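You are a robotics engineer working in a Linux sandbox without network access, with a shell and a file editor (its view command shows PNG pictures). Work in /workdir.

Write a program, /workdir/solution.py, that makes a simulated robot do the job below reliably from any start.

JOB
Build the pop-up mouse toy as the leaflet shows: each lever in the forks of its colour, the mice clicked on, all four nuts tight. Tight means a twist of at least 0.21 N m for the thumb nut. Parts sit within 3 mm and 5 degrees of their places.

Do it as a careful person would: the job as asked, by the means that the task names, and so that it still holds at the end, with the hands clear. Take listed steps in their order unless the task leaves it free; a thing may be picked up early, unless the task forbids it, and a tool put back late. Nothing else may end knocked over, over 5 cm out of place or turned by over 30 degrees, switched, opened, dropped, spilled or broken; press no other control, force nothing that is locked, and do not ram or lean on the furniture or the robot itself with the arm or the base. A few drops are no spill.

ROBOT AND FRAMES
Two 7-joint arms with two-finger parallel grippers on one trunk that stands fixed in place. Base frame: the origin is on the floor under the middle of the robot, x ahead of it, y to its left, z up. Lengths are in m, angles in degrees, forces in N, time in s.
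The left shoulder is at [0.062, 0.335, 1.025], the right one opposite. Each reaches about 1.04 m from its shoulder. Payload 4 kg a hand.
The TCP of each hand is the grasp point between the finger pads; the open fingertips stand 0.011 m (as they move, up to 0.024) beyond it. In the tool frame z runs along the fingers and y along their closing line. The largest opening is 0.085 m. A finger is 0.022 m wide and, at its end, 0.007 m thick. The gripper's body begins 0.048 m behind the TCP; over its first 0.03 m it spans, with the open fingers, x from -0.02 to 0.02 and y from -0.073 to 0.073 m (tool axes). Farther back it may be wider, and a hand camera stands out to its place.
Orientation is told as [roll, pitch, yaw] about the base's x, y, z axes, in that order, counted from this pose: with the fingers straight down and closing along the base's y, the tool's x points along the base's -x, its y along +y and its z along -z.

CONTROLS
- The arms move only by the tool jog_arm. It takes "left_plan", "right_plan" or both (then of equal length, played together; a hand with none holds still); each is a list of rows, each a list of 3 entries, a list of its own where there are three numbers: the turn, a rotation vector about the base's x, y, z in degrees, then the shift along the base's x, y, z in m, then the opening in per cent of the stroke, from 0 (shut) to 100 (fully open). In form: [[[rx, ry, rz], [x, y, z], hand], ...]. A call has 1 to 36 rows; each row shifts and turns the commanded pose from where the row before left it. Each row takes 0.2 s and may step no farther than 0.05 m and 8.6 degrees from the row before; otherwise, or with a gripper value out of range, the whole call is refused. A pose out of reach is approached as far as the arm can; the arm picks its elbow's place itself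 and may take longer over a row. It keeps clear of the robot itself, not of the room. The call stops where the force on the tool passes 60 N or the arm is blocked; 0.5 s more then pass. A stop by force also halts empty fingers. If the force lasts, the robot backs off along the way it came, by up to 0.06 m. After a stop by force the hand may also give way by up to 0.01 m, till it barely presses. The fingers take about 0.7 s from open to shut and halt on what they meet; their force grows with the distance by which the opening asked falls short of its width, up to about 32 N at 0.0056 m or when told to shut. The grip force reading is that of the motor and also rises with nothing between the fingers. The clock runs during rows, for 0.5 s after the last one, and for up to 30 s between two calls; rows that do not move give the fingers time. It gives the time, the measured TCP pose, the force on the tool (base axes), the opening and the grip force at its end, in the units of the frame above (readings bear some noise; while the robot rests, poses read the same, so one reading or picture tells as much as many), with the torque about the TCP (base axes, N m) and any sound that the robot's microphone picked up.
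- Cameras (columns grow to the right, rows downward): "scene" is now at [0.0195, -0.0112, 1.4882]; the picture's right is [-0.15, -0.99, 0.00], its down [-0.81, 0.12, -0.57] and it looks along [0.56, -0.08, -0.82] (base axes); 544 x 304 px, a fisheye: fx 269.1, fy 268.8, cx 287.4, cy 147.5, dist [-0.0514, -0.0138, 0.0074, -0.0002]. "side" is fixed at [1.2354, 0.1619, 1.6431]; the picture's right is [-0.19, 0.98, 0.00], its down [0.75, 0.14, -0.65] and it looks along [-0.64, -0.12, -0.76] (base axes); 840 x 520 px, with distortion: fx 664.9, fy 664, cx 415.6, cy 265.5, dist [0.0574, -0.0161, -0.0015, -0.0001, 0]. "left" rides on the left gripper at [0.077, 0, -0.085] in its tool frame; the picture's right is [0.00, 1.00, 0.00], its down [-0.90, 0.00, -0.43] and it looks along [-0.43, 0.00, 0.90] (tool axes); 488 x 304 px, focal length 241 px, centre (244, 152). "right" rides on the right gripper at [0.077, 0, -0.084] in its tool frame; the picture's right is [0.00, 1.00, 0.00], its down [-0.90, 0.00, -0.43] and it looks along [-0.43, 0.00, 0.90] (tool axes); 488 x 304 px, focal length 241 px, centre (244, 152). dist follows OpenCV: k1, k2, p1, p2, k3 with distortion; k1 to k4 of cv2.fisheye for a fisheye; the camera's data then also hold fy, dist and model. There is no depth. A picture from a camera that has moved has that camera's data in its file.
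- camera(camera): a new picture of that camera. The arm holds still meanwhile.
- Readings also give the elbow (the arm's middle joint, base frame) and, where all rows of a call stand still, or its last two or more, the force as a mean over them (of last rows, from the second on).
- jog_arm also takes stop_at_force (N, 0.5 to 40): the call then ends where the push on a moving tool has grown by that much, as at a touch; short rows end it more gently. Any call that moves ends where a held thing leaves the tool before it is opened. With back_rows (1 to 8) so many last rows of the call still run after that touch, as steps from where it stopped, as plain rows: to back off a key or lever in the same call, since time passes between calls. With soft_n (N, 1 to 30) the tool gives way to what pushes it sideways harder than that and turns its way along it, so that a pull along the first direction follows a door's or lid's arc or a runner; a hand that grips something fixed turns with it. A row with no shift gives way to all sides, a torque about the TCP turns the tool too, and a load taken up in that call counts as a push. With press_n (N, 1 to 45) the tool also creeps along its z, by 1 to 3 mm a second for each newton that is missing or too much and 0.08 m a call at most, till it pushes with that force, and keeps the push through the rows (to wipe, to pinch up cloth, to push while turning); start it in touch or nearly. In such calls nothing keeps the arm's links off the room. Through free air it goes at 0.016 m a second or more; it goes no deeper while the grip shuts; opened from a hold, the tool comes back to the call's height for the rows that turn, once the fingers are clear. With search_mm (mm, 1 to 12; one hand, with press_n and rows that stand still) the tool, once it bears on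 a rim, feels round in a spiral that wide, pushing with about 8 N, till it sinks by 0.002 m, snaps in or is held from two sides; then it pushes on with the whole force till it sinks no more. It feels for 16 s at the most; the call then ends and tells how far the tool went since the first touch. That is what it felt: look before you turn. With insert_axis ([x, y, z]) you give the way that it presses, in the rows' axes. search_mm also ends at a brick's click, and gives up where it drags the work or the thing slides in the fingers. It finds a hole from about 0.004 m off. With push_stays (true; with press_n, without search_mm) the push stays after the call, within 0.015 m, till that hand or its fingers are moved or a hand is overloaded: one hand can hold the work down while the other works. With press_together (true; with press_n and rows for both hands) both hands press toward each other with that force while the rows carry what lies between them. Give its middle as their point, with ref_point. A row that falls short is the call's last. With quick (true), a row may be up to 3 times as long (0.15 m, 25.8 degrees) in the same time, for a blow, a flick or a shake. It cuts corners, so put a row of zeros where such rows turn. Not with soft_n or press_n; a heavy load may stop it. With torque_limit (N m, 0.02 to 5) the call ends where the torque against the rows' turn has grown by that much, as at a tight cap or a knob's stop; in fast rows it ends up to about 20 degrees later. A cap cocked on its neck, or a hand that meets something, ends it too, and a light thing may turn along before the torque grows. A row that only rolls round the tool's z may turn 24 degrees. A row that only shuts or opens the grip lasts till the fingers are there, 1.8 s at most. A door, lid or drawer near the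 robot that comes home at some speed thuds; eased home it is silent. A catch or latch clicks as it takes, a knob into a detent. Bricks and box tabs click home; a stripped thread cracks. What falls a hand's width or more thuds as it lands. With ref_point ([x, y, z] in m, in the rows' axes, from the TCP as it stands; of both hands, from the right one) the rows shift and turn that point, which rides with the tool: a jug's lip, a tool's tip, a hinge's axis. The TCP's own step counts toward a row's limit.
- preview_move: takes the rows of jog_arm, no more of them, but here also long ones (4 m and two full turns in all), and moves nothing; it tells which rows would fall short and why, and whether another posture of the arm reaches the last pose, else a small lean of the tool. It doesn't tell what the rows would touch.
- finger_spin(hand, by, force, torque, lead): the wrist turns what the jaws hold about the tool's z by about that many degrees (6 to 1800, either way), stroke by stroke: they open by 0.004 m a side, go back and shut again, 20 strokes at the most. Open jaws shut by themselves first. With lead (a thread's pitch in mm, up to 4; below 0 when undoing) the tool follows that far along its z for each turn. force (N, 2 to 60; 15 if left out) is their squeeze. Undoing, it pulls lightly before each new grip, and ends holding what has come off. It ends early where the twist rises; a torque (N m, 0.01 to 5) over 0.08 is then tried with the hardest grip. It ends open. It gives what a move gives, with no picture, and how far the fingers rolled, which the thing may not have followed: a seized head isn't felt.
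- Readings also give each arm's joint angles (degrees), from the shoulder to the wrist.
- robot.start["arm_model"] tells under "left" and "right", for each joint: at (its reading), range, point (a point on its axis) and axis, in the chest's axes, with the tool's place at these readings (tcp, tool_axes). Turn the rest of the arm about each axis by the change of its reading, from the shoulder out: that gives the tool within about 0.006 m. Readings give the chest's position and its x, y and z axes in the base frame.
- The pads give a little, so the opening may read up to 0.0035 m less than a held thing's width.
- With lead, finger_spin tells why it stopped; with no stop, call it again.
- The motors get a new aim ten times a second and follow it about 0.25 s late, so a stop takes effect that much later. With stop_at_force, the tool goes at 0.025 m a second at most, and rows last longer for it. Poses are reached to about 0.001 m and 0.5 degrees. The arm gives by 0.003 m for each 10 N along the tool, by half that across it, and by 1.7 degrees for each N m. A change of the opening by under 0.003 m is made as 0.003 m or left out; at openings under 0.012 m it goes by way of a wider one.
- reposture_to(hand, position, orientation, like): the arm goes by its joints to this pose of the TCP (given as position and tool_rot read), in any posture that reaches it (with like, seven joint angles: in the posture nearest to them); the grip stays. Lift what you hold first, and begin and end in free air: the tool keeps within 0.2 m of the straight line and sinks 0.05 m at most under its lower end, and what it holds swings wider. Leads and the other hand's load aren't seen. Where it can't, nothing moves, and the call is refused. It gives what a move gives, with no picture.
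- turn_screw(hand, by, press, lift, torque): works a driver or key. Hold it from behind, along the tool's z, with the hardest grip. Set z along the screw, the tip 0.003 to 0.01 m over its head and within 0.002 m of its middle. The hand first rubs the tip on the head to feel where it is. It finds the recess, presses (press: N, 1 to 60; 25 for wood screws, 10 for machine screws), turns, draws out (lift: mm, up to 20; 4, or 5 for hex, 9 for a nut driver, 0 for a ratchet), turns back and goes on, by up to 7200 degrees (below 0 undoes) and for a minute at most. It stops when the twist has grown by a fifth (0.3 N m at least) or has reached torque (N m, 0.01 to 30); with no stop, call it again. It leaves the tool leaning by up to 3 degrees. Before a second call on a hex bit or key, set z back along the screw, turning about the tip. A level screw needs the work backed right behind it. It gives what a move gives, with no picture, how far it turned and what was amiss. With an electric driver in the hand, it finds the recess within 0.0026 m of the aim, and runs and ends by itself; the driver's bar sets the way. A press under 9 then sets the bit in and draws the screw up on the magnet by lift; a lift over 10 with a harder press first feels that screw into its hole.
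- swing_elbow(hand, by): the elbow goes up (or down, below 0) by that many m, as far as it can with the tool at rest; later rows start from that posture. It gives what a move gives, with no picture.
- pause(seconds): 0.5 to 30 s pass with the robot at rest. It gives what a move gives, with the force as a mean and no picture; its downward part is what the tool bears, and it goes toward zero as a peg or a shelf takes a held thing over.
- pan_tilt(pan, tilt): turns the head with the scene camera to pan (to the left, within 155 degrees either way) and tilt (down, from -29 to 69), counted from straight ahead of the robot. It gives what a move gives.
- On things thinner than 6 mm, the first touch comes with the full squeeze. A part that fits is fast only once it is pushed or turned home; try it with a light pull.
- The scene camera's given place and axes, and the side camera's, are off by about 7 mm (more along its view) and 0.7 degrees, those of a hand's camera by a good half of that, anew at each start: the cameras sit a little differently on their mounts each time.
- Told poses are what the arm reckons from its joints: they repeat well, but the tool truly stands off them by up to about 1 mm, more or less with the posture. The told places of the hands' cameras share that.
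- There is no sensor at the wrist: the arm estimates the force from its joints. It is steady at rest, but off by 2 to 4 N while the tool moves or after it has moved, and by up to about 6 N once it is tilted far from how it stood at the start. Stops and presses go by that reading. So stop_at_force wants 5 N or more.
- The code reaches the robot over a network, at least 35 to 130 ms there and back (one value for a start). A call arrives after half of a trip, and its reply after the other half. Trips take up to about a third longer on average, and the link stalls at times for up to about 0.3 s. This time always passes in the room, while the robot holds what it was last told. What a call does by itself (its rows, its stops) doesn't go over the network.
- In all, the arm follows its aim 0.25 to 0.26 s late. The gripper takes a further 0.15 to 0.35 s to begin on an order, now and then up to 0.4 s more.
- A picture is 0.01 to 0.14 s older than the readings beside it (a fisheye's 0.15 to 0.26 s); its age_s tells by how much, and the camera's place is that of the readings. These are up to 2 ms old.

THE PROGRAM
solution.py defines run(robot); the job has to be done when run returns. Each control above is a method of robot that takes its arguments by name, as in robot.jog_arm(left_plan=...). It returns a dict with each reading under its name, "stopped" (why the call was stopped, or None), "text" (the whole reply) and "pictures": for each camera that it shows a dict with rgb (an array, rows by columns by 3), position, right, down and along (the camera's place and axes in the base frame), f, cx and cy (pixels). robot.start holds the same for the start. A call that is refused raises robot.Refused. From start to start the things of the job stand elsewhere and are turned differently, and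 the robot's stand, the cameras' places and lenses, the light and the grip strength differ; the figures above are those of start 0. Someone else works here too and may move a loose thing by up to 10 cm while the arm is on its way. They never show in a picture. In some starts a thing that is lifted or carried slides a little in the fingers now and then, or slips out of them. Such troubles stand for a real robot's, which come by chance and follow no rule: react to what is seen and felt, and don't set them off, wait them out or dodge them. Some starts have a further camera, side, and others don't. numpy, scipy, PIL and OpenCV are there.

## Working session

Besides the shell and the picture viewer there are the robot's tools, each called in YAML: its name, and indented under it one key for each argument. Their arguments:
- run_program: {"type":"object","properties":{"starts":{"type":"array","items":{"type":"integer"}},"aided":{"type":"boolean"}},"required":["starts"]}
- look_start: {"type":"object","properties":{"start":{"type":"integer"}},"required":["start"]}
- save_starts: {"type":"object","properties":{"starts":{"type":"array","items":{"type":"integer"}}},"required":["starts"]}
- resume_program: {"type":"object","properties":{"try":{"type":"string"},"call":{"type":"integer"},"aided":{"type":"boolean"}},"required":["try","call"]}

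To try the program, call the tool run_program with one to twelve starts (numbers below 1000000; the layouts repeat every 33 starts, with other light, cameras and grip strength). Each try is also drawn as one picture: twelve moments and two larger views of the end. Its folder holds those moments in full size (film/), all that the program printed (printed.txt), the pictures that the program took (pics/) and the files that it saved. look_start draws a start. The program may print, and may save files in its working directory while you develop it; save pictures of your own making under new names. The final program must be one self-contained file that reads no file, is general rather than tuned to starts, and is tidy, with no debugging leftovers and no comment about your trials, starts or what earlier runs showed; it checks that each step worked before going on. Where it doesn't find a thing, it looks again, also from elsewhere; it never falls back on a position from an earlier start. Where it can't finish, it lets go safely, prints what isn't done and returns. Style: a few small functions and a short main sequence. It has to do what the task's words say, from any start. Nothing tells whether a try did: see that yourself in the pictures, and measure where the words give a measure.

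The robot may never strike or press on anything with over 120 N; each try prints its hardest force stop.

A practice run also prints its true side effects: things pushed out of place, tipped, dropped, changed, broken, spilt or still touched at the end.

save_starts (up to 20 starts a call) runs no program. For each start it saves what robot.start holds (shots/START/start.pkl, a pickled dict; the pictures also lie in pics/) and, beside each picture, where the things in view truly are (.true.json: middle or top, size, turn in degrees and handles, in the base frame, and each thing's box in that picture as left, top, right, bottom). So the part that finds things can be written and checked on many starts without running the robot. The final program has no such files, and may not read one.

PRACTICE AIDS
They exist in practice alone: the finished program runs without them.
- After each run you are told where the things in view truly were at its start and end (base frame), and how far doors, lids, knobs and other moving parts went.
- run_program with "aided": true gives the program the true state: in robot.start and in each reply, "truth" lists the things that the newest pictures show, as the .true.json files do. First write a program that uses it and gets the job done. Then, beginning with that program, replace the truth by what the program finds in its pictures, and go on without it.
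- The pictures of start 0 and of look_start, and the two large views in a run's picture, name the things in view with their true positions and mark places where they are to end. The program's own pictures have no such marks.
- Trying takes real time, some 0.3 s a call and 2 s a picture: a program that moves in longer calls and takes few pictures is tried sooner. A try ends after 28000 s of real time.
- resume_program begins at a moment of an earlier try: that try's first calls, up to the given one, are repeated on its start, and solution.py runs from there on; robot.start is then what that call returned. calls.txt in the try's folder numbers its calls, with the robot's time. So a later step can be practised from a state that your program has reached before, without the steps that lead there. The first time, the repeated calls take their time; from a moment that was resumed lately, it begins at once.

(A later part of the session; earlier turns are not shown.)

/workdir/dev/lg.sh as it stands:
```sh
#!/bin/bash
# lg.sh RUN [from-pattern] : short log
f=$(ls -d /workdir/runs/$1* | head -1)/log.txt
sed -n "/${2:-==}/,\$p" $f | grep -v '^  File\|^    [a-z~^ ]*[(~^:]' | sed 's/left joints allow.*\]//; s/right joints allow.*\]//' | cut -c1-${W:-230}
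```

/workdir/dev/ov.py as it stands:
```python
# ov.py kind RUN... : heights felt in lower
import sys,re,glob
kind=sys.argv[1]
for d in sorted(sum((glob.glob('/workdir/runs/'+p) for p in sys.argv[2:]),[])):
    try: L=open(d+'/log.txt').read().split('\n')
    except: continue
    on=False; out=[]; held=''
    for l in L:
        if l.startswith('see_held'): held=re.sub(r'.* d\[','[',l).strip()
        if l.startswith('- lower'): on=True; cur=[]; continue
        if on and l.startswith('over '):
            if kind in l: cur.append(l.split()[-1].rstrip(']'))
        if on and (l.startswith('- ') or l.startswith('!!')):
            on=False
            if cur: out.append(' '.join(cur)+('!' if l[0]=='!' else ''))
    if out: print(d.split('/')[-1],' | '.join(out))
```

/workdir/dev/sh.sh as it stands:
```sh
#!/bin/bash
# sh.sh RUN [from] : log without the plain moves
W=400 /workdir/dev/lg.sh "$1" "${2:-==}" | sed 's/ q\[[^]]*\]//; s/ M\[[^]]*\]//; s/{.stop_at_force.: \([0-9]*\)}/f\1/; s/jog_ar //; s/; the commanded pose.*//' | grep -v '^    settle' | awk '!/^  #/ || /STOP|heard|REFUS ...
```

View /tmp/o.png

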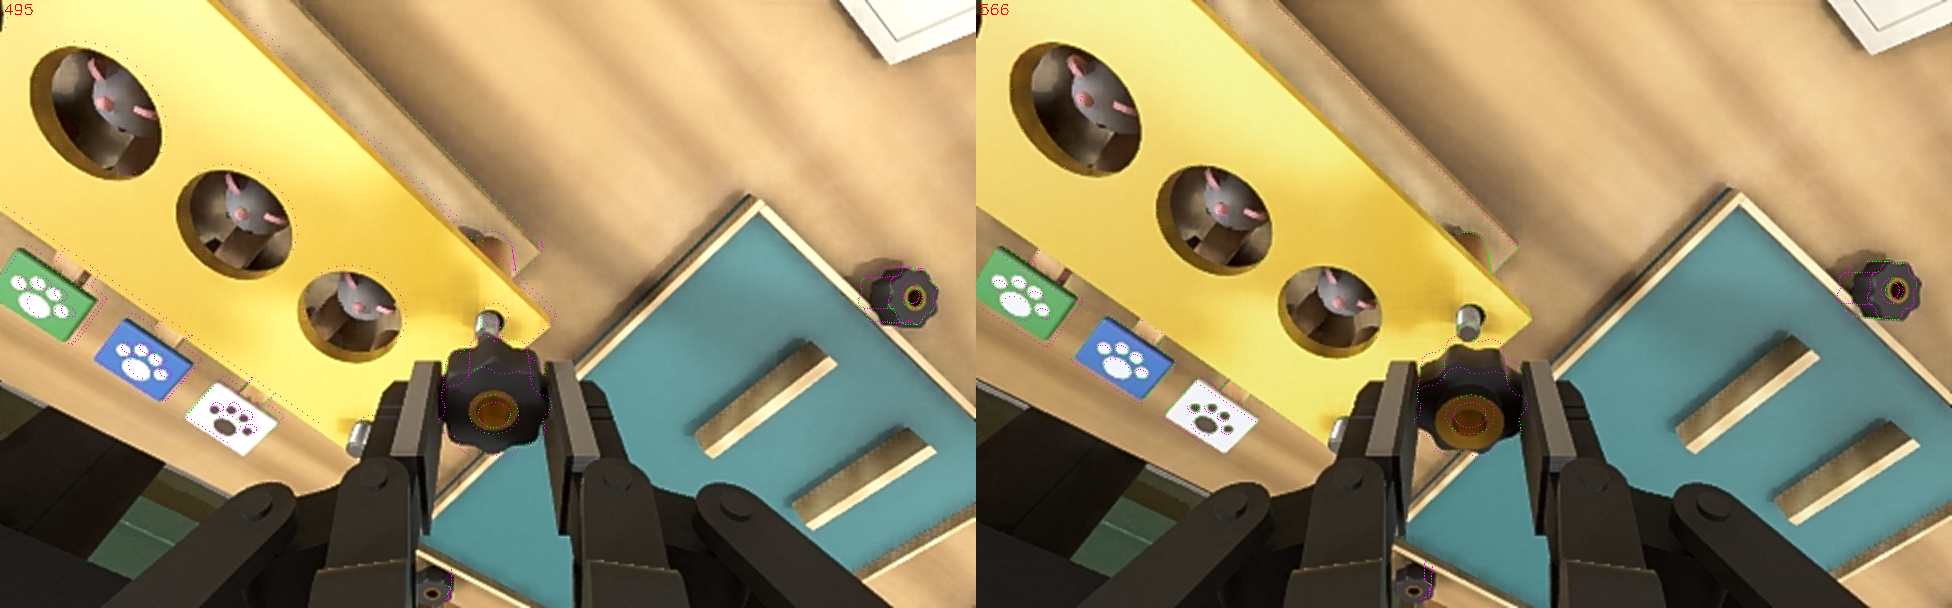

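```bash
cd /workdir/dev && export OMP_NUM_THREADS=1 OPENBLAS_NUM_THREADS=1; A=1 W=220 ./sh.sh 026_start164 | awk '/== mouse on the white/{f=1} /#312 /{f=0; exit} f' | cut -c1-180;  A=1 W=220 ./sh.sh 026_start164 | awk '/#356 /{f=1} /#372 /{exit} f' | cut -c1-180; A=1 W=220 ./sh.sh 026_start164 | awk '/#412 /{f=1} /#445 /{exit} f' | cut -c1-180
```

```text
== mouse on the white lever (state at call 270, t493)
- approach
plan 0.6s mouse left w22 pick [588.1 549.2 778.6 180.0 -0.1 36.0] lean 0 put [655.6 447.7 785.3 -180.0 -0.1 96.0] lean 0 final False
  #271 t498 l 16  p[587.4 549.9 828.2] r[-0.2 -0.1 -144.1] F[-0.1 -0.1 -0.9] g85.3  
see_part mouse [593.8 554.2 763.5 108.1 -36.0 -63.3] d[1.5 1.9 1.2][-77.4 -57.4 -24.3] 
see_around 0.0s
plan 0.6s mouse left w22 pick [589.8 551.1 779.8 180.0 0.5 37.6] lean 0 put [661.5 443.6 785.3 180.0 0.5 67.6] lean 0 final False
- grip
  #273 t502 l 4  p[590.0 550.9 828.8] r[-0.1 -0.6 -142.4] F[-0.7 -0.3 -1.0] g36.5  
  #274 t503 l 2  p[589.3 550.4 804.4] r[0.1 -0.3 -142.4] F[-0.7 0.5 -0.6] g36.5  
  #275 t505 l 8 f7 p[590.0 551.1 779.2] r[0.0 -0.3 -142.4] F[0.1 0.1 -0.1] g36.5  
  #276 t506 l 3  p[590.0 551.1 780.1] r[0.0 -0.3 -142.4] F[-0.1 0.0 -0.2] g22.0  
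- set_down
  #277 t509 l 8  p[662.2 443.4 815.0] r[0.1 -0.7 -112.4] F[-0.4 -0.9 -0.6] g22.0  
  #278 t512 l 12 f6 p[661.0 444.0 785.2] r[0.2 -0.7 -112.4] F[0.2 -1.6 1.5] g22.0  
- let_go
  #279 t513 l 3  p[660.9 443.7 785.2] r[-0.1 -0.4 -112.3] F[0.0 -1.0 0.7] g35.7  
  #280 t515 l 4  p[660.7 443.8 820.1] r[-0.1 -0.4 -112.3] F[0.4 -1.0 0.7] g35.7  
- approach
plan 0.5s mouse left w22 pick [656.8 433.7 785.1 180.0 -29.3 67.7] lean 29 put [660.0 427.3 778.9 180.0 50.0 90.0] lean 50 final True
  #281 t517 l 8  p[656.8 433.5 834.8] r[0.0 29.6 -112.2] F[-0.8 -1.4 0.3] g84.7  
see_part mouse [663.3 448.4 760.3 63.2 50.4 -44.4] d[0.4 -0.2 -8.6][-41.8 -22.3 0.0] 
see_around 0.0s lever tray d[1.8 -1.8 1.9][-0.6 -0.5 -0.4]
plan 0.6s mouse left w22 pick [660.1 440.8 781.7 180.0 -8.3 66.9] lean 8 put [640.0 460.9 780.4 180.0 40.0 90.0] lean 40 final True
- grip
  #283 t521 l 6  p[660.4 441.1 835.2] r[0.0 8.1 -113.4] F[-1.1 -0.8 -0.1] g36.5  
  #284 t522 l 2  p[660.5 440.5 807.2] r[0.0 8.1 -113.4] F[-0.7 -0.5 -0.5] g36.5  
  #285 t524 l 8 f7 p[659.9 440.8 781.6] r[0.0 8.1 -112.9] F[0.8 0.0 -0.2] g36.5  
  #286 t526 l 3  p[659.9 440.8 781.6] r[0.0 8.1 -112.9] F[0.7 -0.2 -0.1] g21.5  
- set_down
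  #287 t529 l 11  p[640.2 461.0 810.3] r[0.1 -39.9 -90.1] F[0.0 -0.8 -0.6] g21.5  
  #288 t532 l 12 f6 p[640.1 460.5 780.7] r[0.1 -39.8 -90.1] F[1.2 0.1 0.1] g21.5  
- let_go
  #289 t533 l 3  p[640.0 460.5 780.7] r[0.1 -39.8 -90.1] F[1.1 -0.1 -0.3] g36.5  
  #290 t535 l 4  p[639.7 468.7 812.7] r[0.1 -39.8 -90.1] F[1.3 0.3 -0.6] g36.5  
- approach
plan 0.3s mouse left w22 pick [640.0 448.0 781.5 180.0 0.0 -45.0] lean 0 put [662.5 -1.0 827.5 -179.7 -0.0 32.3] lean 0 final True
  #291 t540 l 23  p[639.8 448.2 830.8] r[0.0 -0.1 135.1] F[0.4 -0.7 -0.9] g84.7  
see_part mouse [640.9 447.2 766.0 88.5 -41.5 0.3] d[0.9 -0.8 11.0][43.2 -97.5 98.9] 
see_around 0.0s lever tray d[-1.1 0.9 -1.8][0.6 0.7 0.2]
plan 0.4s mouse left w22 pick [640.7 429.4 779.8 -180.0 43.9 -90.7] lean 44 put [655.9 0.5 828.1 -179.8 -19.8 -12.8] lean 20 final True
  #293 t545 l 12  p[641.1 429.4 830.0] r[-0.3 -43.7 89.7] F[-1.5 -1.4 1.0] g84.7  
see_part mouse [640.8 447.4 766.0 90.1 -41.1 0.1] d[-0.1 0.1 0.0][1.2 0.4 0.9] 
see_around 0.1s lever tray d[1.0 -0.2 0.3][0.4 -0.6 0.2]
plan 0.5s mouse left w22 pick [640.9 429.2 779.4 180.0 45.1 -89.8] lean 45 put [655.9 0.5 828.1 -179.8 -19.8 -12.8] lean 20 final True
- grip
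  #295 t548 l 4  p[641.0 429.1 830.2] r[-0.2 -45.3 90.2] F[-2.1 -1.3 1.6] g36.5  
  #296 t549 l 2  p[640.8 429.1 804.4] r[-0.2 -45.3 90.2] F[-1.5 -1.5 1.1] g36.5  
  #297 t551 l 8 f7 p[640.7 429.3 779.1] r[-0.2 -45.3 90.2] F[-1.9 -0.7 0.8] g36.5  
  #298 t553 l 3  p[641.1 429.2 780.1] r[0.4 -45.2 89.8] F[-0.8 -0.8 3.0] g22.0  
- line_up
  #299 t557 l 21  p[649.4 1.6 881.9] r[-0.1 45.0 167.0] F[1.2 0.8 -0.6] g22.0  
see_held [663.4 -1.4 863.8 -0.3 0.0 -12.6] d[0.9 -0.0 -0.0][-0.3 0.1 0.3] score 0.58 
see_base [656.2 71.0 748.8 -0.8 0.3 -13.5] d[0.1 -0.6 -1.0][-0.6 0.1 -0.5] 
see_mounted white lever [0.5 -0.9 -0.0 -0.0 0.0 0.3] 
  #301 t560 l 4  p[648.2 2.3 840.4] r[0.7 44.7 167.2] F[1.7 -0.6 -0.3] g22.0  
see_held [662.1 -1.0 822.2 -1.1 0.4 -12.7] d[0.1 -0.0 0.0][-0.3 0.1 0.3] score 0.57 
see_base [656.6 71.5 748.7 -0.6 0.4 -13.4] d[0.4 0.4 -0.1][0.2 0.0 0.1] 
see_mounted white lever [0.5 -0.5 -0.0 0.0 0.0 -0.2] 
- lower
  #303 t562 l 2  p[648.7 2.1 833.7] r[0.3 44.4 165.9] F[2.8 -0.5 2.1] g22.0  
  #304 t563 l 12 f6 p[649.2 2.1 833.3] r[1.0 44.7 166.5] F[2.6 -1.2 0.7] g22.0 STOP row 4 (left hand) touch 
over mouse [0.3 -0.2 14.8]
  #305 t564 l 2  p[649.4 2.5 833.6] r[-0.4 44.6 165.5] F[1.6 -1.0 2.8] g22.0  
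  #306 t566 l 12 f6 p[649.9 2.4 833.2] r[-0.3 44.4 165.6] F[2.4 -1.3 1.8] g22.0 STOP row 5 (left hand) touch 
over mouse [1.0 0.1 14.7]
  #307 t567 l 2  p[649.7 2.9 833.6] r[-0.2 44.8 165.5] F[4.6 -2.2 1.9] g22.0  
  #308 t568 l 12 f6 p[649.5 3.1 834.1] r[-0.3 44.8 165.3] F[3.2 -1.2 1.7] g22.0 STOP row 4 (left hand) touch 
over mouse [0.6 0.8 15.6]
  #309 t569 l 2  p[649.3 3.3 833.9] r[0.3 44.9 166.1] F[4.9 -2.0 2.7] g22.0  
  #310 t570 l 12 f6 p[648.4 4.1 834.0] r[0.4 44.7 166.1] F[3.5 -0.4 2.1] g22.0 STOP row 4 (left hand) touch 
over mouse [-0.5 1.8 15.5]
  #311 t571 l 2  p[648.2 3.7 834.3] r[-0.3 44.8 165.7] F[2.8 2.1 3.9] g22.0  
  #356 t629 l 12 f6 p[645.7 0.9 834.1] r[-0.4 44.7 165.5] F[0.5 1.5 1.8] g22.0 STOP row 4 (left hand) touch 
over mouse [-3.2 -1.4 15.6]
  #357 t630 l 2  p[646.9 -0.2 833.7] r[0.1 44.7 165.8] F[0.5 1.4 2.1] g22.0  
  #358 t631 l 12 f6 p[647.2 -0.8 833.3] r[0.0 44.7 165.8] F[1.6 0.1 1.2] g22.0 STOP row 5 (left hand) touch 
over mouse [-1.7 -3.1 14.8]
  #359 t632 l 2  p[649.2 -0.4 833.0] r[0.0 44.7 165.8] F[0.5 0.1 2.0] g22.0  
  #360 t634 l 12 f6 p[649.9 -1.2 832.2] r[0.0 44.7 165.8] F[0.9 -0.1 0.9] g22.0 STOP row 6 (left hand) touch 
over mouse [1.0 -3.5 13.7]
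  #361 t635 l 2  p[649.6 -0.1 832.6] r[0.0 44.7 165.9] F[1.5 -1.8 1.4] g22.0  
  #362 t637 l 12 f6 p[649.8 0.5 832.7] r[0.0 44.6 165.8] F[0.8 0.2 1.3] g22.0 STOP row 4 (left hand) touch 
over mouse [0.9 -1.8 14.2]
  #363 t638 l 2  p[650.3 1.1 832.4] r[-0.1 44.7 165.7] F[0.4 0.6 0.4] g22.0  
  #364 t640 l 12 f6 p[652.5 -0.6 830.2] r[0.7 44.8 166.5] F[3.0 -0.6 0.3] g22.0 STOP row 7 (left hand) touch 
over mouse [3.6 -2.9 11.7]
!! lower: Mishap the mouse on the white lever does not go in
!! build: Mishap the mouse on the white lever does not go in
- clear_hands
- set_down
  #365 t645 l 22  p[639.5 430.9 810.7] r[0.5 -45.4 89.7] F[-2.2 -1.1 0.6] g21.5  
  #366 t648 l 12 f6 p[639.6 430.1 779.9] r[0.5 -45.3 89.3] F[-2.9 -1.1 1.7] g21.5  
- let_go
  #367 t649 l 3  p[639.5 430.1 779.9] r[0.5 -45.3 89.3] F[-2.9 -1.1 1.8] g36.8  
  #368 t650 l 4  p[639.7 421.5 812.1] r[0.5 -45.3 89.3] F[-1.9 -2.0 0.6] g36.8  
  #369 t652 l 3  p[639.8 421.3 812.1] r[0.5 -45.3 89.3] F[-1.9 -2.0 0.6] g42.9  
  #370 t653 l 2  p[639.6 420.9 881.1] r[0.4 -45.2 89.3] F[-2.1 -1.3 1.6] g42.9  
  #371 t657 repost l   p[399.8 560.1 1000.2] r[0.0 0.0 -155.1] F[-0.9 -0.4 -1.3] g42.9  
  #412 t710 r 8  p[400.8 -559.7 1000.3] r[0.5 -0.1 155.0] F[1.5 0.1 0.1] g85.3  
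survey 17s leaflet 0.69 [946.0 87.2 759.2 -0.7 -0.3 -10.9]; lever tray 0.79 [708.9 363.0 747.7 0.0 0.6 0.4]; spacer tray 0.68 [711.2 -245.3 748.2 0.1 0.4 -0.0]; base 0.00 [655.6 70
== make_room (state at call 412, t710)
== mouse on the white lever (state at call 412, t710)
- approach
plan 0.5s mouse left w22 pick [633.6 428.7 783.7 180.0 -25.1 94.5] lean 25 put [616.0 451.3 778.9 180.0 50.0 90.0] lean 50 final True
  #413 t728 l 1  p[399.9 560.1 1000.2] r[-0.3 0.0 -155.0] F[0.8 -0.7 0.2] g84.7  
  #414 t736 repost l   p[400.0 559.9 999.5] r[-0.2 0.1 -155.0] F[-0.8 -0.8 0.5] g84.7  
  #415 t739 l 13  p[632.9 428.9 833.4] r[0.2 25.0 -85.6] F[-1.0 -0.8 0.3] g84.7  
see_part mouse [633.3 445.3 767.9 128.1 -71.5 -29.1] d[0.9 1.8 1.6][1.1 0.5 3.1] 
see_around 0.0s lever tray d[3.0 2.3 3.3][-0.3 -1.2 0.0]
plan 0.6s mouse left w22 pick [635.6 428.1 783.0 180.0 -36.3 97.6] lean 36 put [616.0 435.1 780.4 -180.0 40.0 -90.0] lean 40 final True
- grip
  #417 t742 l 5  p[635.7 428.0 834.3] r[0.2 36.2 -82.4] F[-0.9 -1.7 0.8] g36.5  
  #418 t743 l 2  p[635.5 428.3 808.1] r[0.1 36.2 -82.5] F[-1.4 -0.4 1.2] g36.5  
  #419 t745 l 8 f7 p[635.7 428.4 783.2] r[0.2 36.2 -82.4] F[-1.6 -0.6 1.4] g36.5  
  #420 t747 l 3  p[635.6 428.5 783.0] r[0.1 36.2 -82.5] F[-1.7 -0.6 1.5] g21.5  
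- set_down
  #421 t754 l 28  p[615.7 434.7 810.5] r[-0.1 -39.9 90.0] F[-1.8 -1.6 0.2] g21.5  
  #422 t756 l 12 f6 p[616.6 435.0 780.8] r[-0.1 -40.0 90.1] F[-2.7 -1.7 1.1] g21.5  
- let_go
  #423 t758 l 3  p[616.5 435.1 780.8] r[-0.1 -40.0 90.1] F[-2.6 -1.5 0.3] g36.0  
  #424 t760 l 4  p[615.8 427.5 813.5] r[-0.1 -39.9 90.1] F[-1.9 -1.1 -0.6] g36.0  
- approach
plan 0.3s mouse left w22 pick [616.0 444.5 782.1 180.0 -10.0 90.0] lean 10 put [658.5 -1.2 828.7 179.6 -9.4 -13.8] lean 9 final True
  #425 t766 l 28  p[616.0 444.8 831.8] r[-0.1 9.8 -90.0] F[-0.3 -0.4 0.2] g84.7  
see_part mouse [615.0 439.5 755.0 0.0 0.0 -115.9] d[-1.0 -8.5 -0.0][-0.1 -0.0 154.1] 
see_around 0.0s lever tray d[-0.3 0.4 -0.2][-0.1 -0.1 0.1]
plan 0.3s mouse left w22 pick [613.9 442.8 782.1 180.0 10.0 109.1] lean 10 put [658.9 -3.8 828.7 179.9 9.3 -148.9] lean 9 final True
- grip
  #427 t770 l 7  p[614.2 442.4 832.4] r[0.2 -9.9 -71.1] F[0.5 -0.4 -1.0] g36.0  
  #428 t771 l 2  p[614.0 442.9 806.5] r[0.2 -9.9 -71.1] F[0.6 0.9 -0.3] g36.0  
  #429 t773 l 8 f7 p[614.0 443.0 781.7] r[0.2 -9.9 -71.1] F[0.4 -0.4 -0.6] g36.0  
  #430 t774 l 3  p[613.9 442.9 782.6] r[-0.3 -9.9 -71.0] F[0.6 -0.6 -0.7] g22.0  
- line_up
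  #431 t782 l 36  p[658.8 -3.8 886.9] r[0.2 -9.5 31.3] F[-0.7 -0.6 0.3] g22.0  
  #432 t783 l 1  p[658.8 -3.7 886.9] r[0.2 -9.5 31.4] F[-0.7 -0.6 0.3] g22.0  
see_held [662.0 -1.8 859.1 -0.1 0.5 -13.7] d[0.5 0.1 -0.6][0.1 -0.1 -0.2] score 0.50 
see_base [655.9 73.0 750.0 0.5 0.1 -13.3] d[0.3 2.3 -0.3][0.8 -0.6 0.3] 
see_mounted white lever [0.3 -0.8 -0.0 0.0 -0.0 0.6] 
  #434 t786 l 4  p[658.7 -2.0 849.6] r[0.1 -10.0 32.4] F[-0.9 -0.8 0.8] g22.0  
see_held [662.3 0.5 822.8 0.4 0.2 -14.4] d[0.2 0.5 0.9][0.3 0.1 -1.6] score 0.50 
see_base [655.6 72.8 750.4 0.5 0.0 -13.3] d[-0.3 -0.2 0.4][0.0 -0.1 0.0] 
see_mounted white lever [0.4 -0.7 -0.0 -0.0 -0.0 0.4] 
- lower
  #436 t788 l 2  p[657.9 -2.9 841.2] r[-0.1 -10.5 33.9] F[-1.1 -0.3 0.7] g22.0  
  #437 t791 l 12 f6 p[658.1 -3.1 831.2] r[0.0 -10.5 33.9] F[-0.3 -0.5 1.1] g22.0 STOP row 12 (left hand) touch 
over mouse [0.4 -0.3 3.7]
- click_home
  #438 t792 l 2  p[658.2 -2.1 831.6] r[0.1 -10.0 33.9] F[1.3 -1.0 1.0] g22.0  
  #439 t793 l 1  p[658.2 -2.3 831.3] r[0.0 -10.1 33.9] F[2.0 -0.4 2.8] g22.0  
  #440 t794 l 1  p[658.1 -2.7 831.4] r[0.4 -10.5 33.9] F[0.9 0.4 5.8] g22.0  
  #441 t794 l 1  p[658.1 -2.2 830.9] r[-0.2 -10.2 34.0] F[1.5 0.8 7.0] g22.0  
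  #442 t795 l 1  p[658.2 -2.6 828.6] r[0.1 -10.2 34.0] F[1.0 0.7 7.6] g22.0  
  #443 t796 l 1  p[658.3 -2.7 826.8] r[0.0 -10.2 34.0] F[2.0 -0.5 7.9] g22.0  heard: snap
  #444 t797 l 2  p[658.3 -2.8 826.9] r[0.1 -10.1 34.0] F[0.7 -0.5 1.3] g22.0  
- let_go
```

```bash
cd /workdir/dev && A=1 W=220 ./sh.sh 026_start178 | awk '/== white lever/{f=1} /#154 /{exit} f' | cut -c1-180;  A=1 W=220 ./sh.sh 026_start178 | awk '/#195 /{f=1} /== mouse/{exit} f' | cut -c1-180
```

```text
== white lever (state at call 132, t255)
- approach
plan 0.2s white lever left w12 pick [707.2 246.4 790.7 180.0 -10.5 0.5] lean 11 put [630.7 -146.1 805.8 179.6 -9.9 -6.2] lean 10 final True
  #133 t259 l 12  p[707.1 247.1 840.9] r[0.0 10.4 -179.5] F[0.9 0.2 -0.3] g85.2  
see_part white lever [637.0 246.5 763.5 -0.4 -3.0 0.1] d[-8.9 0.6 -4.8][2.3 -2.4 -0.4] 
see_around 0.2s lever tray d[0.6 -0.7 0.5][0.1 0.1 -0.1] mouse d[-1.9 0.4 -2.1][-0.2 -0.3 -2.3]
plan 0.2s white lever left w12 pick [697.3 246.5 788.5 180.0 -13.0 0.1] lean 13 put [630.7 -146.1 805.8 179.6 -9.9 -6.2] lean 10 final True
- grip
  #135 t262 l 4  p[697.3 245.9 840.4] r[0.0 12.9 -180.0] F[1.1 0.5 -0.3] g25.6  
  #136 t263 l 2  p[697.2 246.8 813.3] r[0.0 12.8 -179.9] F[-0.1 0.6 1.2] g25.6  
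  #137 t265 l 8 f7 p[697.4 246.6 787.6] r[0.0 12.8 -179.9] F[1.6 1.0 1.9] g25.6  
  #138 t267 l 3  p[697.4 246.6 788.1] r[0.0 12.9 -179.9] F[1.6 1.0 2.0] g12.0  
- line_up
  #139 t272 l 22  p[630.3 -146.3 887.1] r[0.5 10.1 174.0] F[1.6 2.0 -0.1] g12.0  
see_held [569.0 -139.7 868.7 -0.6 5.5 -6.2] d[-0.2 0.3 3.5][0.4 5.5 -0.1] score 0.65 
see_base [619.4 -76.5 749.1 -0.6 0.1 -6.3] d[-0.2 -0.6 -0.4][-0.2 0.0 -0.0] 
  #141 t275 l 5  p[628.8 -146.2 834.3] r[0.3 15.7 173.5] F[1.4 1.9 1.3] g12.0  
see_held [571.6 -139.6 802.7 -0.8 -1.1 -6.5] d[1.9 -0.4 -7.3][-0.4 -0.9 0.1] score 0.68 
see_base [619.4 -76.0 748.6 -0.4 -0.0 -6.4] d[-0.1 0.5 -0.5][0.2 -0.1 -0.1] 
- lower
  #143 t276 l 2  p[627.3 -145.9 831.4] r[-0.1 14.6 173.4] F[2.0 1.1 0.4] g12.0  
  #144 t280 l 15 f6 p[627.3 -146.5 815.7] r[0.0 14.5 173.4] F[1.3 0.7 5.2] g12.0  
over white lever [0.5 -0.3 2.1]
- slide_home
  #145 t281 l 1  p[626.4 -146.2 816.6] r[-0.1 14.6 173.4] F[0.6 0.7 0.4] g12.0  
  #146 t282 l 2 f7 p[627.0 -145.9 815.1] r[0.0 14.3 173.9] F[-0.4 1.6 4.0] g12.0  
over white lever [0.2 0.3 1.5]
  #147 t282 l 1  p[626.9 -145.8 815.0] r[0.0 14.3 173.8] F[0.0 0.4 1.7] g12.0  
- let_go
  #148 t284 l 3  p[626.9 -145.8 815.0] r[0.0 14.3 173.8] F[0.3 0.3 1.1] g26.0  
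  #149 t286 l 4  p[624.2 -145.4 849.6] r[0.0 14.3 173.9] F[1.0 1.0 -0.5] g26.0  
  #150 t287 l 4  p[624.5 -146.2 864.5] r[0.0 14.3 173.8] F[0.8 0.0 -0.3] g85.2  
see_base [619.4 -76.3 748.9 -0.6 0.1 -6.3] d[0.0 -0.3 0.2][-0.2 0.1 0.0] 
see_part white lever [565.2 -140.1 790.6 179.5 17.1 -6.0] d[-3.8 -0.6 7.5][176.8 -19.1 -26.7] 
misfit white lever [-3.9 -0.8 6.9 -179.9 16.9 0.5] across 4.0 up 6.9 turn 180.0 fast False 
inspect white lever False
- approach
!! plan: Mishap no way to move the white lever
!! approach: Mishap no way to move the white lever
!! build: Mishap no way to move the white lever
- clear_hands
  #152 t296 l 3  p[624.5 -146.2 864.5] r[0.0 14.3 173.8] F[0.8 -0.1 -0.1] g85.2  
  #153 t297 l 1  p[624.3 -146.1 872.2] r[0.0 14.3 173.8] F[0.5 0.3 0.1] g85.2  
  #195 t354 r 8  p[400.3 -559.9 1000.5] r[-0.2 -0.1 154.8] F[0.0 -0.6 -0.7] g85.2  
survey 12s leaflet 0.68 [825.2 -2.4 751.7 -0.1 -0.1 -0.8]; lever tray 0.77 [609.1 213.6 748.4 -0.8 0.2 0.3]; spacer tray 0.68 [608.2 -396.4 749.5 -0.0 0.1 0.3]; base 0.00 [617.8 -7
== make_room (state at call 195, t354)
- approach
plan 0.3s white lever right w12 pick [623.4 -147.4 809.8 180.0 0.3 -6.3] lean 0 put [736.0 -78.5 776.8 180.0 -10.0 90.0] lean 10 final True
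  #196 t367 r 1  p[400.2 -559.8 1000.5] r[-0.2 0.0 154.9] F[0.0 -0.4 -0.6] g85.2  
  #197 t372 repost r   p[400.3 -560.2 999.6] r[0.0 0.1 155.0] F[-1.7 -1.7 0.6] g85.2  
  #198 t376 r 16  p[623.5 -147.0 860.3] r[0.0 -0.5 173.7] F[-0.1 -0.9 0.3] g85.2  
see_part white lever [574.1 -141.2 796.4 -0.3 11.3 -6.4] d[0.1 0.8 -0.4][0.1 0.9 -0.1] 
see_around 0.0s
plan 0.3s white lever right w12 pick [623.7 -146.7 808.6 180.0 1.3 -6.4] lean 1 put [736.0 -78.5 776.8 180.0 -10.0 90.0] lean 10 final True
- grip
  #200 t379 r 4  p[623.6 -146.8 860.0] r[0.1 -1.3 173.6] F[-0.2 -0.9 0.0] g26.0  
  #201 t380 r 2  p[623.1 -146.5 833.0] r[0.1 -1.4 173.6] F[-0.6 0.5 1.2] g26.0  
  #202 t382 r 8 f7 p[623.4 -146.3 808.9] r[0.1 -1.4 173.6] F[0.0 -0.5 1.0] g26.0  
  #203 t384 r 3  p[623.4 -146.3 809.0] r[0.1 -1.4 173.6] F[0.1 -0.4 1.3] g12.0  
- set_down
  #204 t388 r 20  p[735.9 -79.1 807.1] r[-0.1 10.2 -90.1] F[0.0 -0.9 0.2] g12.0  
  #205 t392 r 12 f6 p[736.1 -78.5 778.4] r[0.0 9.8 -90.1] F[0.5 0.1 1.8] g12.0  
- let_go
  #206 t393 r 3  p[735.9 -78.5 777.4] r[0.0 9.9 -90.1] F[-0.3 0.2 -0.5] g26.0  
  #207 t394 r 4  p[736.0 -80.5 811.9] r[0.0 9.8 -90.1] F[-0.8 -1.0 0.6] g26.0  
== white lever (state at call 207, t394)
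- approach
plan 0.2s white lever right w12 pick [736.0 -63.5 776.8 180.0 -10.0 90.0] lean 10 put [628.6 -147.0 806.2 179.6 -9.7 -6.6] lean 10 final True
  #208 t396 r 5  p[735.8 -63.0 827.2] r[-0.3 10.1 -89.7] F[-0.3 -1.4 0.5] g85.2  
see_part white lever [735.7 -125.0 756.9 0.1 1.1 90.2] d[-0.3 -0.0 1.9][-1.1 0.1 0.2] 
see_around 0.0s
plan 0.2s white lever right w12 pick [735.4 -63.1 777.5 -180.0 -8.9 90.2] lean 9 put [628.6 -147.0 806.2 179.6 -9.7 -6.6] lean 10 final True
- grip
  #210 t399 r 4  p[735.8 -63.2 827.0] r[0.0 8.9 -89.7] F[-0.5 -1.0 0.3] g26.4  
  #211 t400 r 2  p[735.7 -62.7 803.2] r[0.0 9.0 -89.7] F[-0.8 -1.0 1.1] g26.4  
  #212 t402 r 8 f7 p[735.3 -63.6 776.8] r[0.0 9.0 -89.7] F[-0.8 0.0 0.8] g26.4  
  #213 t404 r 3  p[735.6 -63.6 777.3] r[0.1 9.0 -89.7] F[0.1 -0.1 0.8] g12.0  
- line_up
  #214 t408 r 17  p[628.3 -146.7 887.0] r[0.5 9.8 173.4] F[-0.9 -0.5 0.4] g12.0  
see_held [568.0 -139.7 865.4 -0.5 0.1 -6.7] d[0.9 0.0 -0.0][-0.0 -0.1 -0.0] score 0.75 
see_base [618.7 -76.3 750.4 -0.0 0.1 -6.6] d[0.9 0.3 0.3][0.3 -0.2 -0.0] 
  #216 t410 r 5  p[628.3 -147.5 831.7] r[0.0 9.7 173.3] F[-1.1 -0.3 0.9] g12.0  
see_held [568.0 -140.3 810.6 -0.0 0.1 -6.7] d[0.0 0.0 0.4][-0.0 -0.1 0.0] score 0.71 
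see_base [618.7 -76.1 750.7 0.1 0.1 -6.6] d[0.1 0.2 0.4][0.1 -0.0 0.0] 
- lower
  #218 t412 r 2  p[628.7 -147.1 823.4] r[0.0 9.7 173.3] F[-1.8 -0.1 0.7] g12.0  
  #219 t415 r 15 f6 p[628.8 -146.7 806.2] r[0.0 9.4 173.3] F[-0.9 -0.7 5.3] g12.0  
over white lever [0.3 0.2 0.4]
- slide_home
  #220 t416 r 1  p[628.7 -146.8 806.2] r[0.0 9.4 173.3] F[0.0 -0.7 0.6] g12.0  
- let_go
  #221 t418 r 3  p[628.7 -146.8 806.2] r[0.0 9.4 173.3] F[-0.1 -0.8 0.7] g26.0  
  #222 t419 r 4  p[626.7 -146.4 841.5] r[-0.1 9.5 173.3] F[0.1 -1.4 -0.9] g26.0  
  #223 t421 r 4  p[626.5 -146.3 855.7] r[0.0 9.4 173.3] F[-1.0 -0.6 -0.3] g85.2  
see_base [618.9 -76.2 751.0 -0.2 0.2 -6.6] d[0.1 -0.1 0.2][-0.2 0.1 -0.0] 
see_part white lever [568.5 -139.6 785.3 0.1 0.4 -6.6] d[0.3 0.1 0.5][0.1 0.2 -0.0] 
misfit white lever [0.1 0.1 -0.1 0.3 0.1 0.0] across 0.2 up -0.1 turn 0.3 fast False 
inspect white lever True
```

```bash
cd /workdir/runs && sed -e "s/l.startswith('- lower')/l.startswith('- slide_home')/" ../dev/ov.py > /tmp/ov2.py; for k in spacer board lever; do echo "#### $k"; python /tmp/ov2.py $k '01[7-9]*' '02*' | cut -c1-220; done
```

```text
#### spacer
017_start132 -0.2 | -1.6 | -0.1 | 0.1
017_start134 0.3 | 0.6 | 70.5 70.0 38.3 -0.5 | -0.4
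017_start137 -0.8 | -2.2 | 62.4 -0.5 | 0.0 | -0.6
018_start138 8.4 8.2 7.9 7.9 7.8 7.8 | -1.3 | -1.0 | -1.1
018_start139 -0.5 | -1.0 | 0.4 | -0.9
018_start140 -1.1 | 1.8 | 62.0 62.3 61.9 -0.4 | -0.0
018_start156 0.0 | -0.1 | -0.2 | -0.6
019_start137 -0.7 | 0.0 | 0.6 | 72.6 73.3 73.6 71.3 60.4 -1.1
019_start152 0.1 | 0.3 | 47.1 46.7 44.6 -0.7 | -0.7
019_start162 -0.9 | -0.2 | -0.5 | -0.4
021_start141 0.6 | -0.2 | 63.7 0.3 | 0.2
021_start142 -0.5 | -1.3 | 63.4 62.6 63.3 0.3 | -0.6
021_start143 -0.8 | 0.2 | 0.0 | -0.9
021_start144 -0.2 | -0.2 | -0.4 | -1.3
021_start154 -0.6 | -0.9 | -0.6 | -0.6
021_start155 -0.7 | -0.5 | 1.0 | -0.2
023_start147 0.2 | 0.1 | 0.9 | 61.6 -0.2
023_start148 72.6 73.6 -1.3 | 1.9 | 0.0 | 0.1
025_start149 -0.2 | 0.5 | 0.3 | 61.9 61.8 62.0 -0.7
025_start151 -0.1 | 0.1 | -0.6 | 0.3
025_start153 -0.2 | 0.1 | -0.9 | -0.9
025_start157 -0.7 | -0.6 | -1.0 | -1.1
025_start158 -1.7 | -1.0 | -1.0 | -0.4
026_start159 -0.8 | -0.1 | -0.8 | 0.1
026_start160 -0.1 | -0.2 | -0.9 | -0.3
026_start163 -0.2 | -1.1 | -0.5 | -0.9
026_start164 -1.3 | -0.1 | 29.0 28.9 28.8 28.5 28.6 29.0 28.1 28.2 27.6 28.0 27.3 26.7 25.0 21.7 | -0.3
026_start178 -1.0 | -1.2 | -0.2 | -0.9
026_start179 -1.0 | -0.6 | 0.3 | -0.4
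#### board
017_start132 7.9 8.0 8.0 7.6 5.5 5.2
018_start139 8.6 8.6 8.3 8.3 8.3 8.3 | 7.9 7.8 -0.2
018_start156 0.6
021_start141 5.3 5.0 0.5
021_start144 -0.1
025_start157 1.0
026_start163 6.5 0.6
026_start164 9.6 9.4 9.6 9.9 9.9 9.6 9.4 8.9 8.6 8.7 8.8 8.8 9.0 9.3
#### lever
017_start132 2.6 2.3 2.5 2.6 2.0
017_start134 1.7
020_start161 2.7 2.6 2.2 2.6 2.3 2.1 2.2 1.8
021_start142 2.7 2.5 2.7 2.6 2.4 2.4 2.2 2.4 2.3 2.3 2.3 2.3 2.4 2.4
021_start154 2.4 2.4 2.0 1.7
023_start145 3.1 3.0 2.8 2.7 2.7 2.9 2.5 2.4 2.4 2.4 2.3 2.2 2.4 2.3
023_start148 1.7
025_start149 4.7 4.4 4.1 3.4 3.6 3.4 3.4 3.2 3.2 3.0 2.8 2.9 3.1 2.7
026_start160 2.9 2.6 2.6 2.4 2.5 2.3 2.2 2.4 2.3 2.3 2.1 2.5 2.2 2.2
026_start178 1.5
```

```bash
cd /workdir/dev && A=1 W=260 ./sh.sh 026_start164 | awk '/== front left spacer/{f=1} /== front right spacer/{exit} f' | cut -c1-230 | head -60
```

```text
== front left spacer (state at call 497, t911)
- approach
plan 0.3s spacer right w20 pick [686.5 -218.2 810.5 -179.7 -19.5 44.0] lean 20 put [658.7 171.2 820.4 -180.0 -19.9 45.9] lean 20 final True
  #498 t914 r 7  p[686.9 -218.2 860.9] r[-0.2 19.7 -135.8] F[0.0 -1.0 -0.3] g85.3  
see_part spacer [692.8 -214.0 783.1 -0.3 0.1 -14.1] d[1.7 -0.5 1.4][-0.2 -0.4 1.7] 
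see_around 0.1s spacer tray d[-1.0 -0.6 -0.6][-0.7 -0.0 0.0]
plan 0.3s spacer right w20 pick [688.1 -218.8 811.9 179.9 -19.7 45.9] lean 20 put [658.7 171.2 820.4 -180.0 -19.9 45.9] lean 20 final True
- grip
  #500 t916 r 4  p[688.3 -218.8 860.4] r[0.5 19.8 -134.0] F[-0.3 0.6 -0.5] g34.5  
  #501 t917 r 2  p[687.6 -219.5 836.2] r[-0.2 19.6 -134.2] F[-0.3 -0.7 1.2] g34.5  
  #502 t920 r 8 f7 p[688.4 -218.6 811.3] r[-0.2 19.6 -134.3] F[0.0 -2.4 0.1] g34.5  
  #503 t921 r 3  p[688.2 -218.5 812.7] r[0.1 20.1 -134.2] F[0.4 -2.2 0.0] g20.0  
- line_up
  #504 t926 r 21  p[658.4 171.1 916.6] r[0.3 19.8 -134.0] F[0.3 -0.8 -0.2] g18.8  
see_held [664.0 176.7 888.3 6.9 -4.8 -14.4] d[0.8 0.9 0.5][5.8 -6.3 -0.0] score 0.64 
see_base [653.7 71.5 750.0 -0.1 0.2 -14.1] d[-1.8 0.8 0.3][0.1 0.2 0.0] 
- lower
  #506 t928 r 3  p[659.0 173.3 905.0] r[-0.5 13.2 -134.1] F[0.9 -1.0 1.4] g18.8  right hand out of reach, approached as far as the arm can: row 2 (row 2: joint 4 at its end (1 is at the shoulder); short by 0.003 m and 2.0 degrees)
  #507 t930 r 20 f6 p[658.3 173.1 899.0] r[-0.6 13.1 -134.1] F[0.5 -1.4 1.6] g18.8 STOP row 10 (right hand) touch 
over spacer [-1.1 -0.8 77.9]
  #508 t931 r 2  p[658.4 172.2 899.1] r[-0.5 12.8 -134.2] F[0.5 -1.4 0.4] g18.8  right hand out of reach, approached as far as the arm can: row 1 (row 1: joint 4 at its end (1 is at the shoulder); short by 0.004 m and 2.0 degrees)
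  #509 t933 r 18 f6 p[658.0 172.1 898.9] r[-0.3 12.8 -134.2] F[0.1 -1.9 1.0] g18.8 STOP row 6 (right hand) touch 
over spacer [-1.4 -1.8 77.8]
  #510 t934 r 2  p[656.9 171.9 899.0] r[-0.5 12.5 -134.3] F[1.1 -1.8 0.8] g18.8  right hand out of reach, approached as far as the arm can: row 1 (row 1: joint 4 at its end (1 is at the shoulder); short by 0.004 m and 2.0 degrees)
  #511 t936 r 15 f6 p[656.7 171.8 899.0] r[-0.6 12.5 -134.2] F[1.0 -1.8 0.9] g18.8 STOP row 5 (right hand) touch 
over spacer [-2.7 -2.1 77.9]
  #512 t936 r 2  p[656.7 171.8 899.0] r[-0.6 12.4 -134.2] F[1.2 -1.6 0.5] g18.8  right hand out of reach, approached as far as the arm can: row 1 (row 1: joint 4 at its end (1 is at the shoulder); short by 0.005 m and 1.0 degrees)
  #513 t938 r 15 f6 p[656.6 171.8 899.0] r[-0.6 12.5 -134.2] F[0.9 -1.7 0.8] g18.8 STOP row 5 (right hand) touch 
over spacer [-2.8 -2.1 77.9]
  #514 t939 r 2  p[655.3 171.6 898.9] r[-0.6 12.3 -134.3] F[0.8 -1.6 -0.3] g18.8  right hand out of reach, approached as far as the arm can: row 1 (row 1: joint 4 at its end (1 is at the shoulder); short by 0.004 m and 1.0 degrees
  #515 t940 r 15 f6 p[655.4 171.2 897.4] r[-0.6 12.1 -134.2] F[0.0 0.1 1.1] g18.8 STOP row 4 (right hand) touch 
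over spacer [-4.0 -2.7 76.3]
  #516 t941 r 2  p[655.2 171.1 898.2] r[-0.6 12.2 -134.2] F[-0.2 0.0 1.4] g18.8  right hand out of reach, approached as far as the arm can: row 1 (row 1: joint 4 at its end (1 is at the shoulder); short by 0.006 m and 1.0 degrees)
  #517 t944 r 15 f6 p[655.9 170.5 883.9] r[-0.6 11.5 -134.3] F[0.7 -1.0 1.8] g18.8 STOP row 13 (right hand) touch 
over spacer [-3.5 -3.4 62.8]
- slide_home
  #518 t946 r 1  p[655.6 170.9 883.4] r[-0.5 11.5 -134.3] F[0.1 -2.0 1.0] g18.8  
  #519 t950 r 24 f7 p[659.8 173.9 850.1] r[-0.6 11.2 -134.2] F[-0.1 -1.1 0.8] g18.8 STOP row 17 (right hand) touch 
over spacer [1.0 1.0 29.0]
  #520 t951 r 1  p[660.3 172.9 850.9] r[-0.6 11.2 -133.7] F[0.6 -0.7 -0.3] g18.8  
  #521 t952 r 12 f8 p[660.2 172.7 850.0] r[-0.6 11.2 -133.7] F[0.6 -1.3 -0.4] g18.3 STOP row 5 (right hand) touch 
over spacer [1.4 -0.2 28.9]
  #522 t953 r 1  p[658.5 174.0 851.0] r[-1.0 11.4 -134.6] F[0.6 -0.4 -0.3] g18.3  
  #523 t955 r 12 f9 p[658.8 173.2 849.9] r[-1.1 11.3 -134.6] F[0.3 -0.7 0.0] g18.3 STOP row 5 (right hand) touch 
over spacer [-0.0 0.3 28.8]
  #524 t956 r 1  p[658.6 174.2 850.8] r[-0.5 11.2 -134.6] F[-0.3 -0.6 0.2] g18.3  
  #525 t958 r 12 f10 p[658.5 174.0 849.6] r[-0.7 11.4 -134.0] F[-0.2 -0.7 0.5] g18.3 STOP row 6 (right hand) touch 
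over spacer [-0.3 1.1 28.5]
  #526 t958 r 1  p[658.5 173.3 850.7] r[-0.7 11.4 -134.5] F[-0.3 -0.7 0.2] g18.3  
  #527 t960 r 12 f11 p[658.6 173.5 849.7] r[-0.6 11.5 -134.5] F[0.1 -1.0 0.8] g18.3 STOP row 6 (right hand) touch 
over spacer [-0.2 0.6 28.6]
  #528 t961 r 1  p[658.3 172.5 850.0] r[-0.7 11.0 -133.6] F[1.4 -1.8 0.5] g18.3  
  #529 t963 r 12 f12 p[658.7 172.5 850.1] r[-0.6 11.3 -133.6] F[0.9 -1.3 0.5] g18.3 STOP row 6 (right hand) touch 
over spacer [-0.1 -0.4 29.0]
  #530 t964 r 1  p[659.3 172.0 850.5] r[-0.9 10.9 -134.7] F[1.3 -1.6 0.7] g18.3  
  #531 t966 r 12 f13 p[659.8 172.6 849.2] r[-0.9 11.3 -134.6] F[0.5 -2.0 0.5] g18.3 STOP row 7 (right hand) touch 
over spacer [1.0 -0.3 28.1]
  #532 t966 r 1  p[659.8 172.9 850.3] r[-0.4 11.0 -134.0] F[1.2 -1.8 0.7] g18.3  
  #533 t968 r 12 f14 p[659.6 172.8 849.3] r[-0.4 11.4 -134.2] F[1.3 -1.7 1.4] g18.3 STOP row 7 (right hand) touch 
over spacer [0.8 -0.1 28.2]
```

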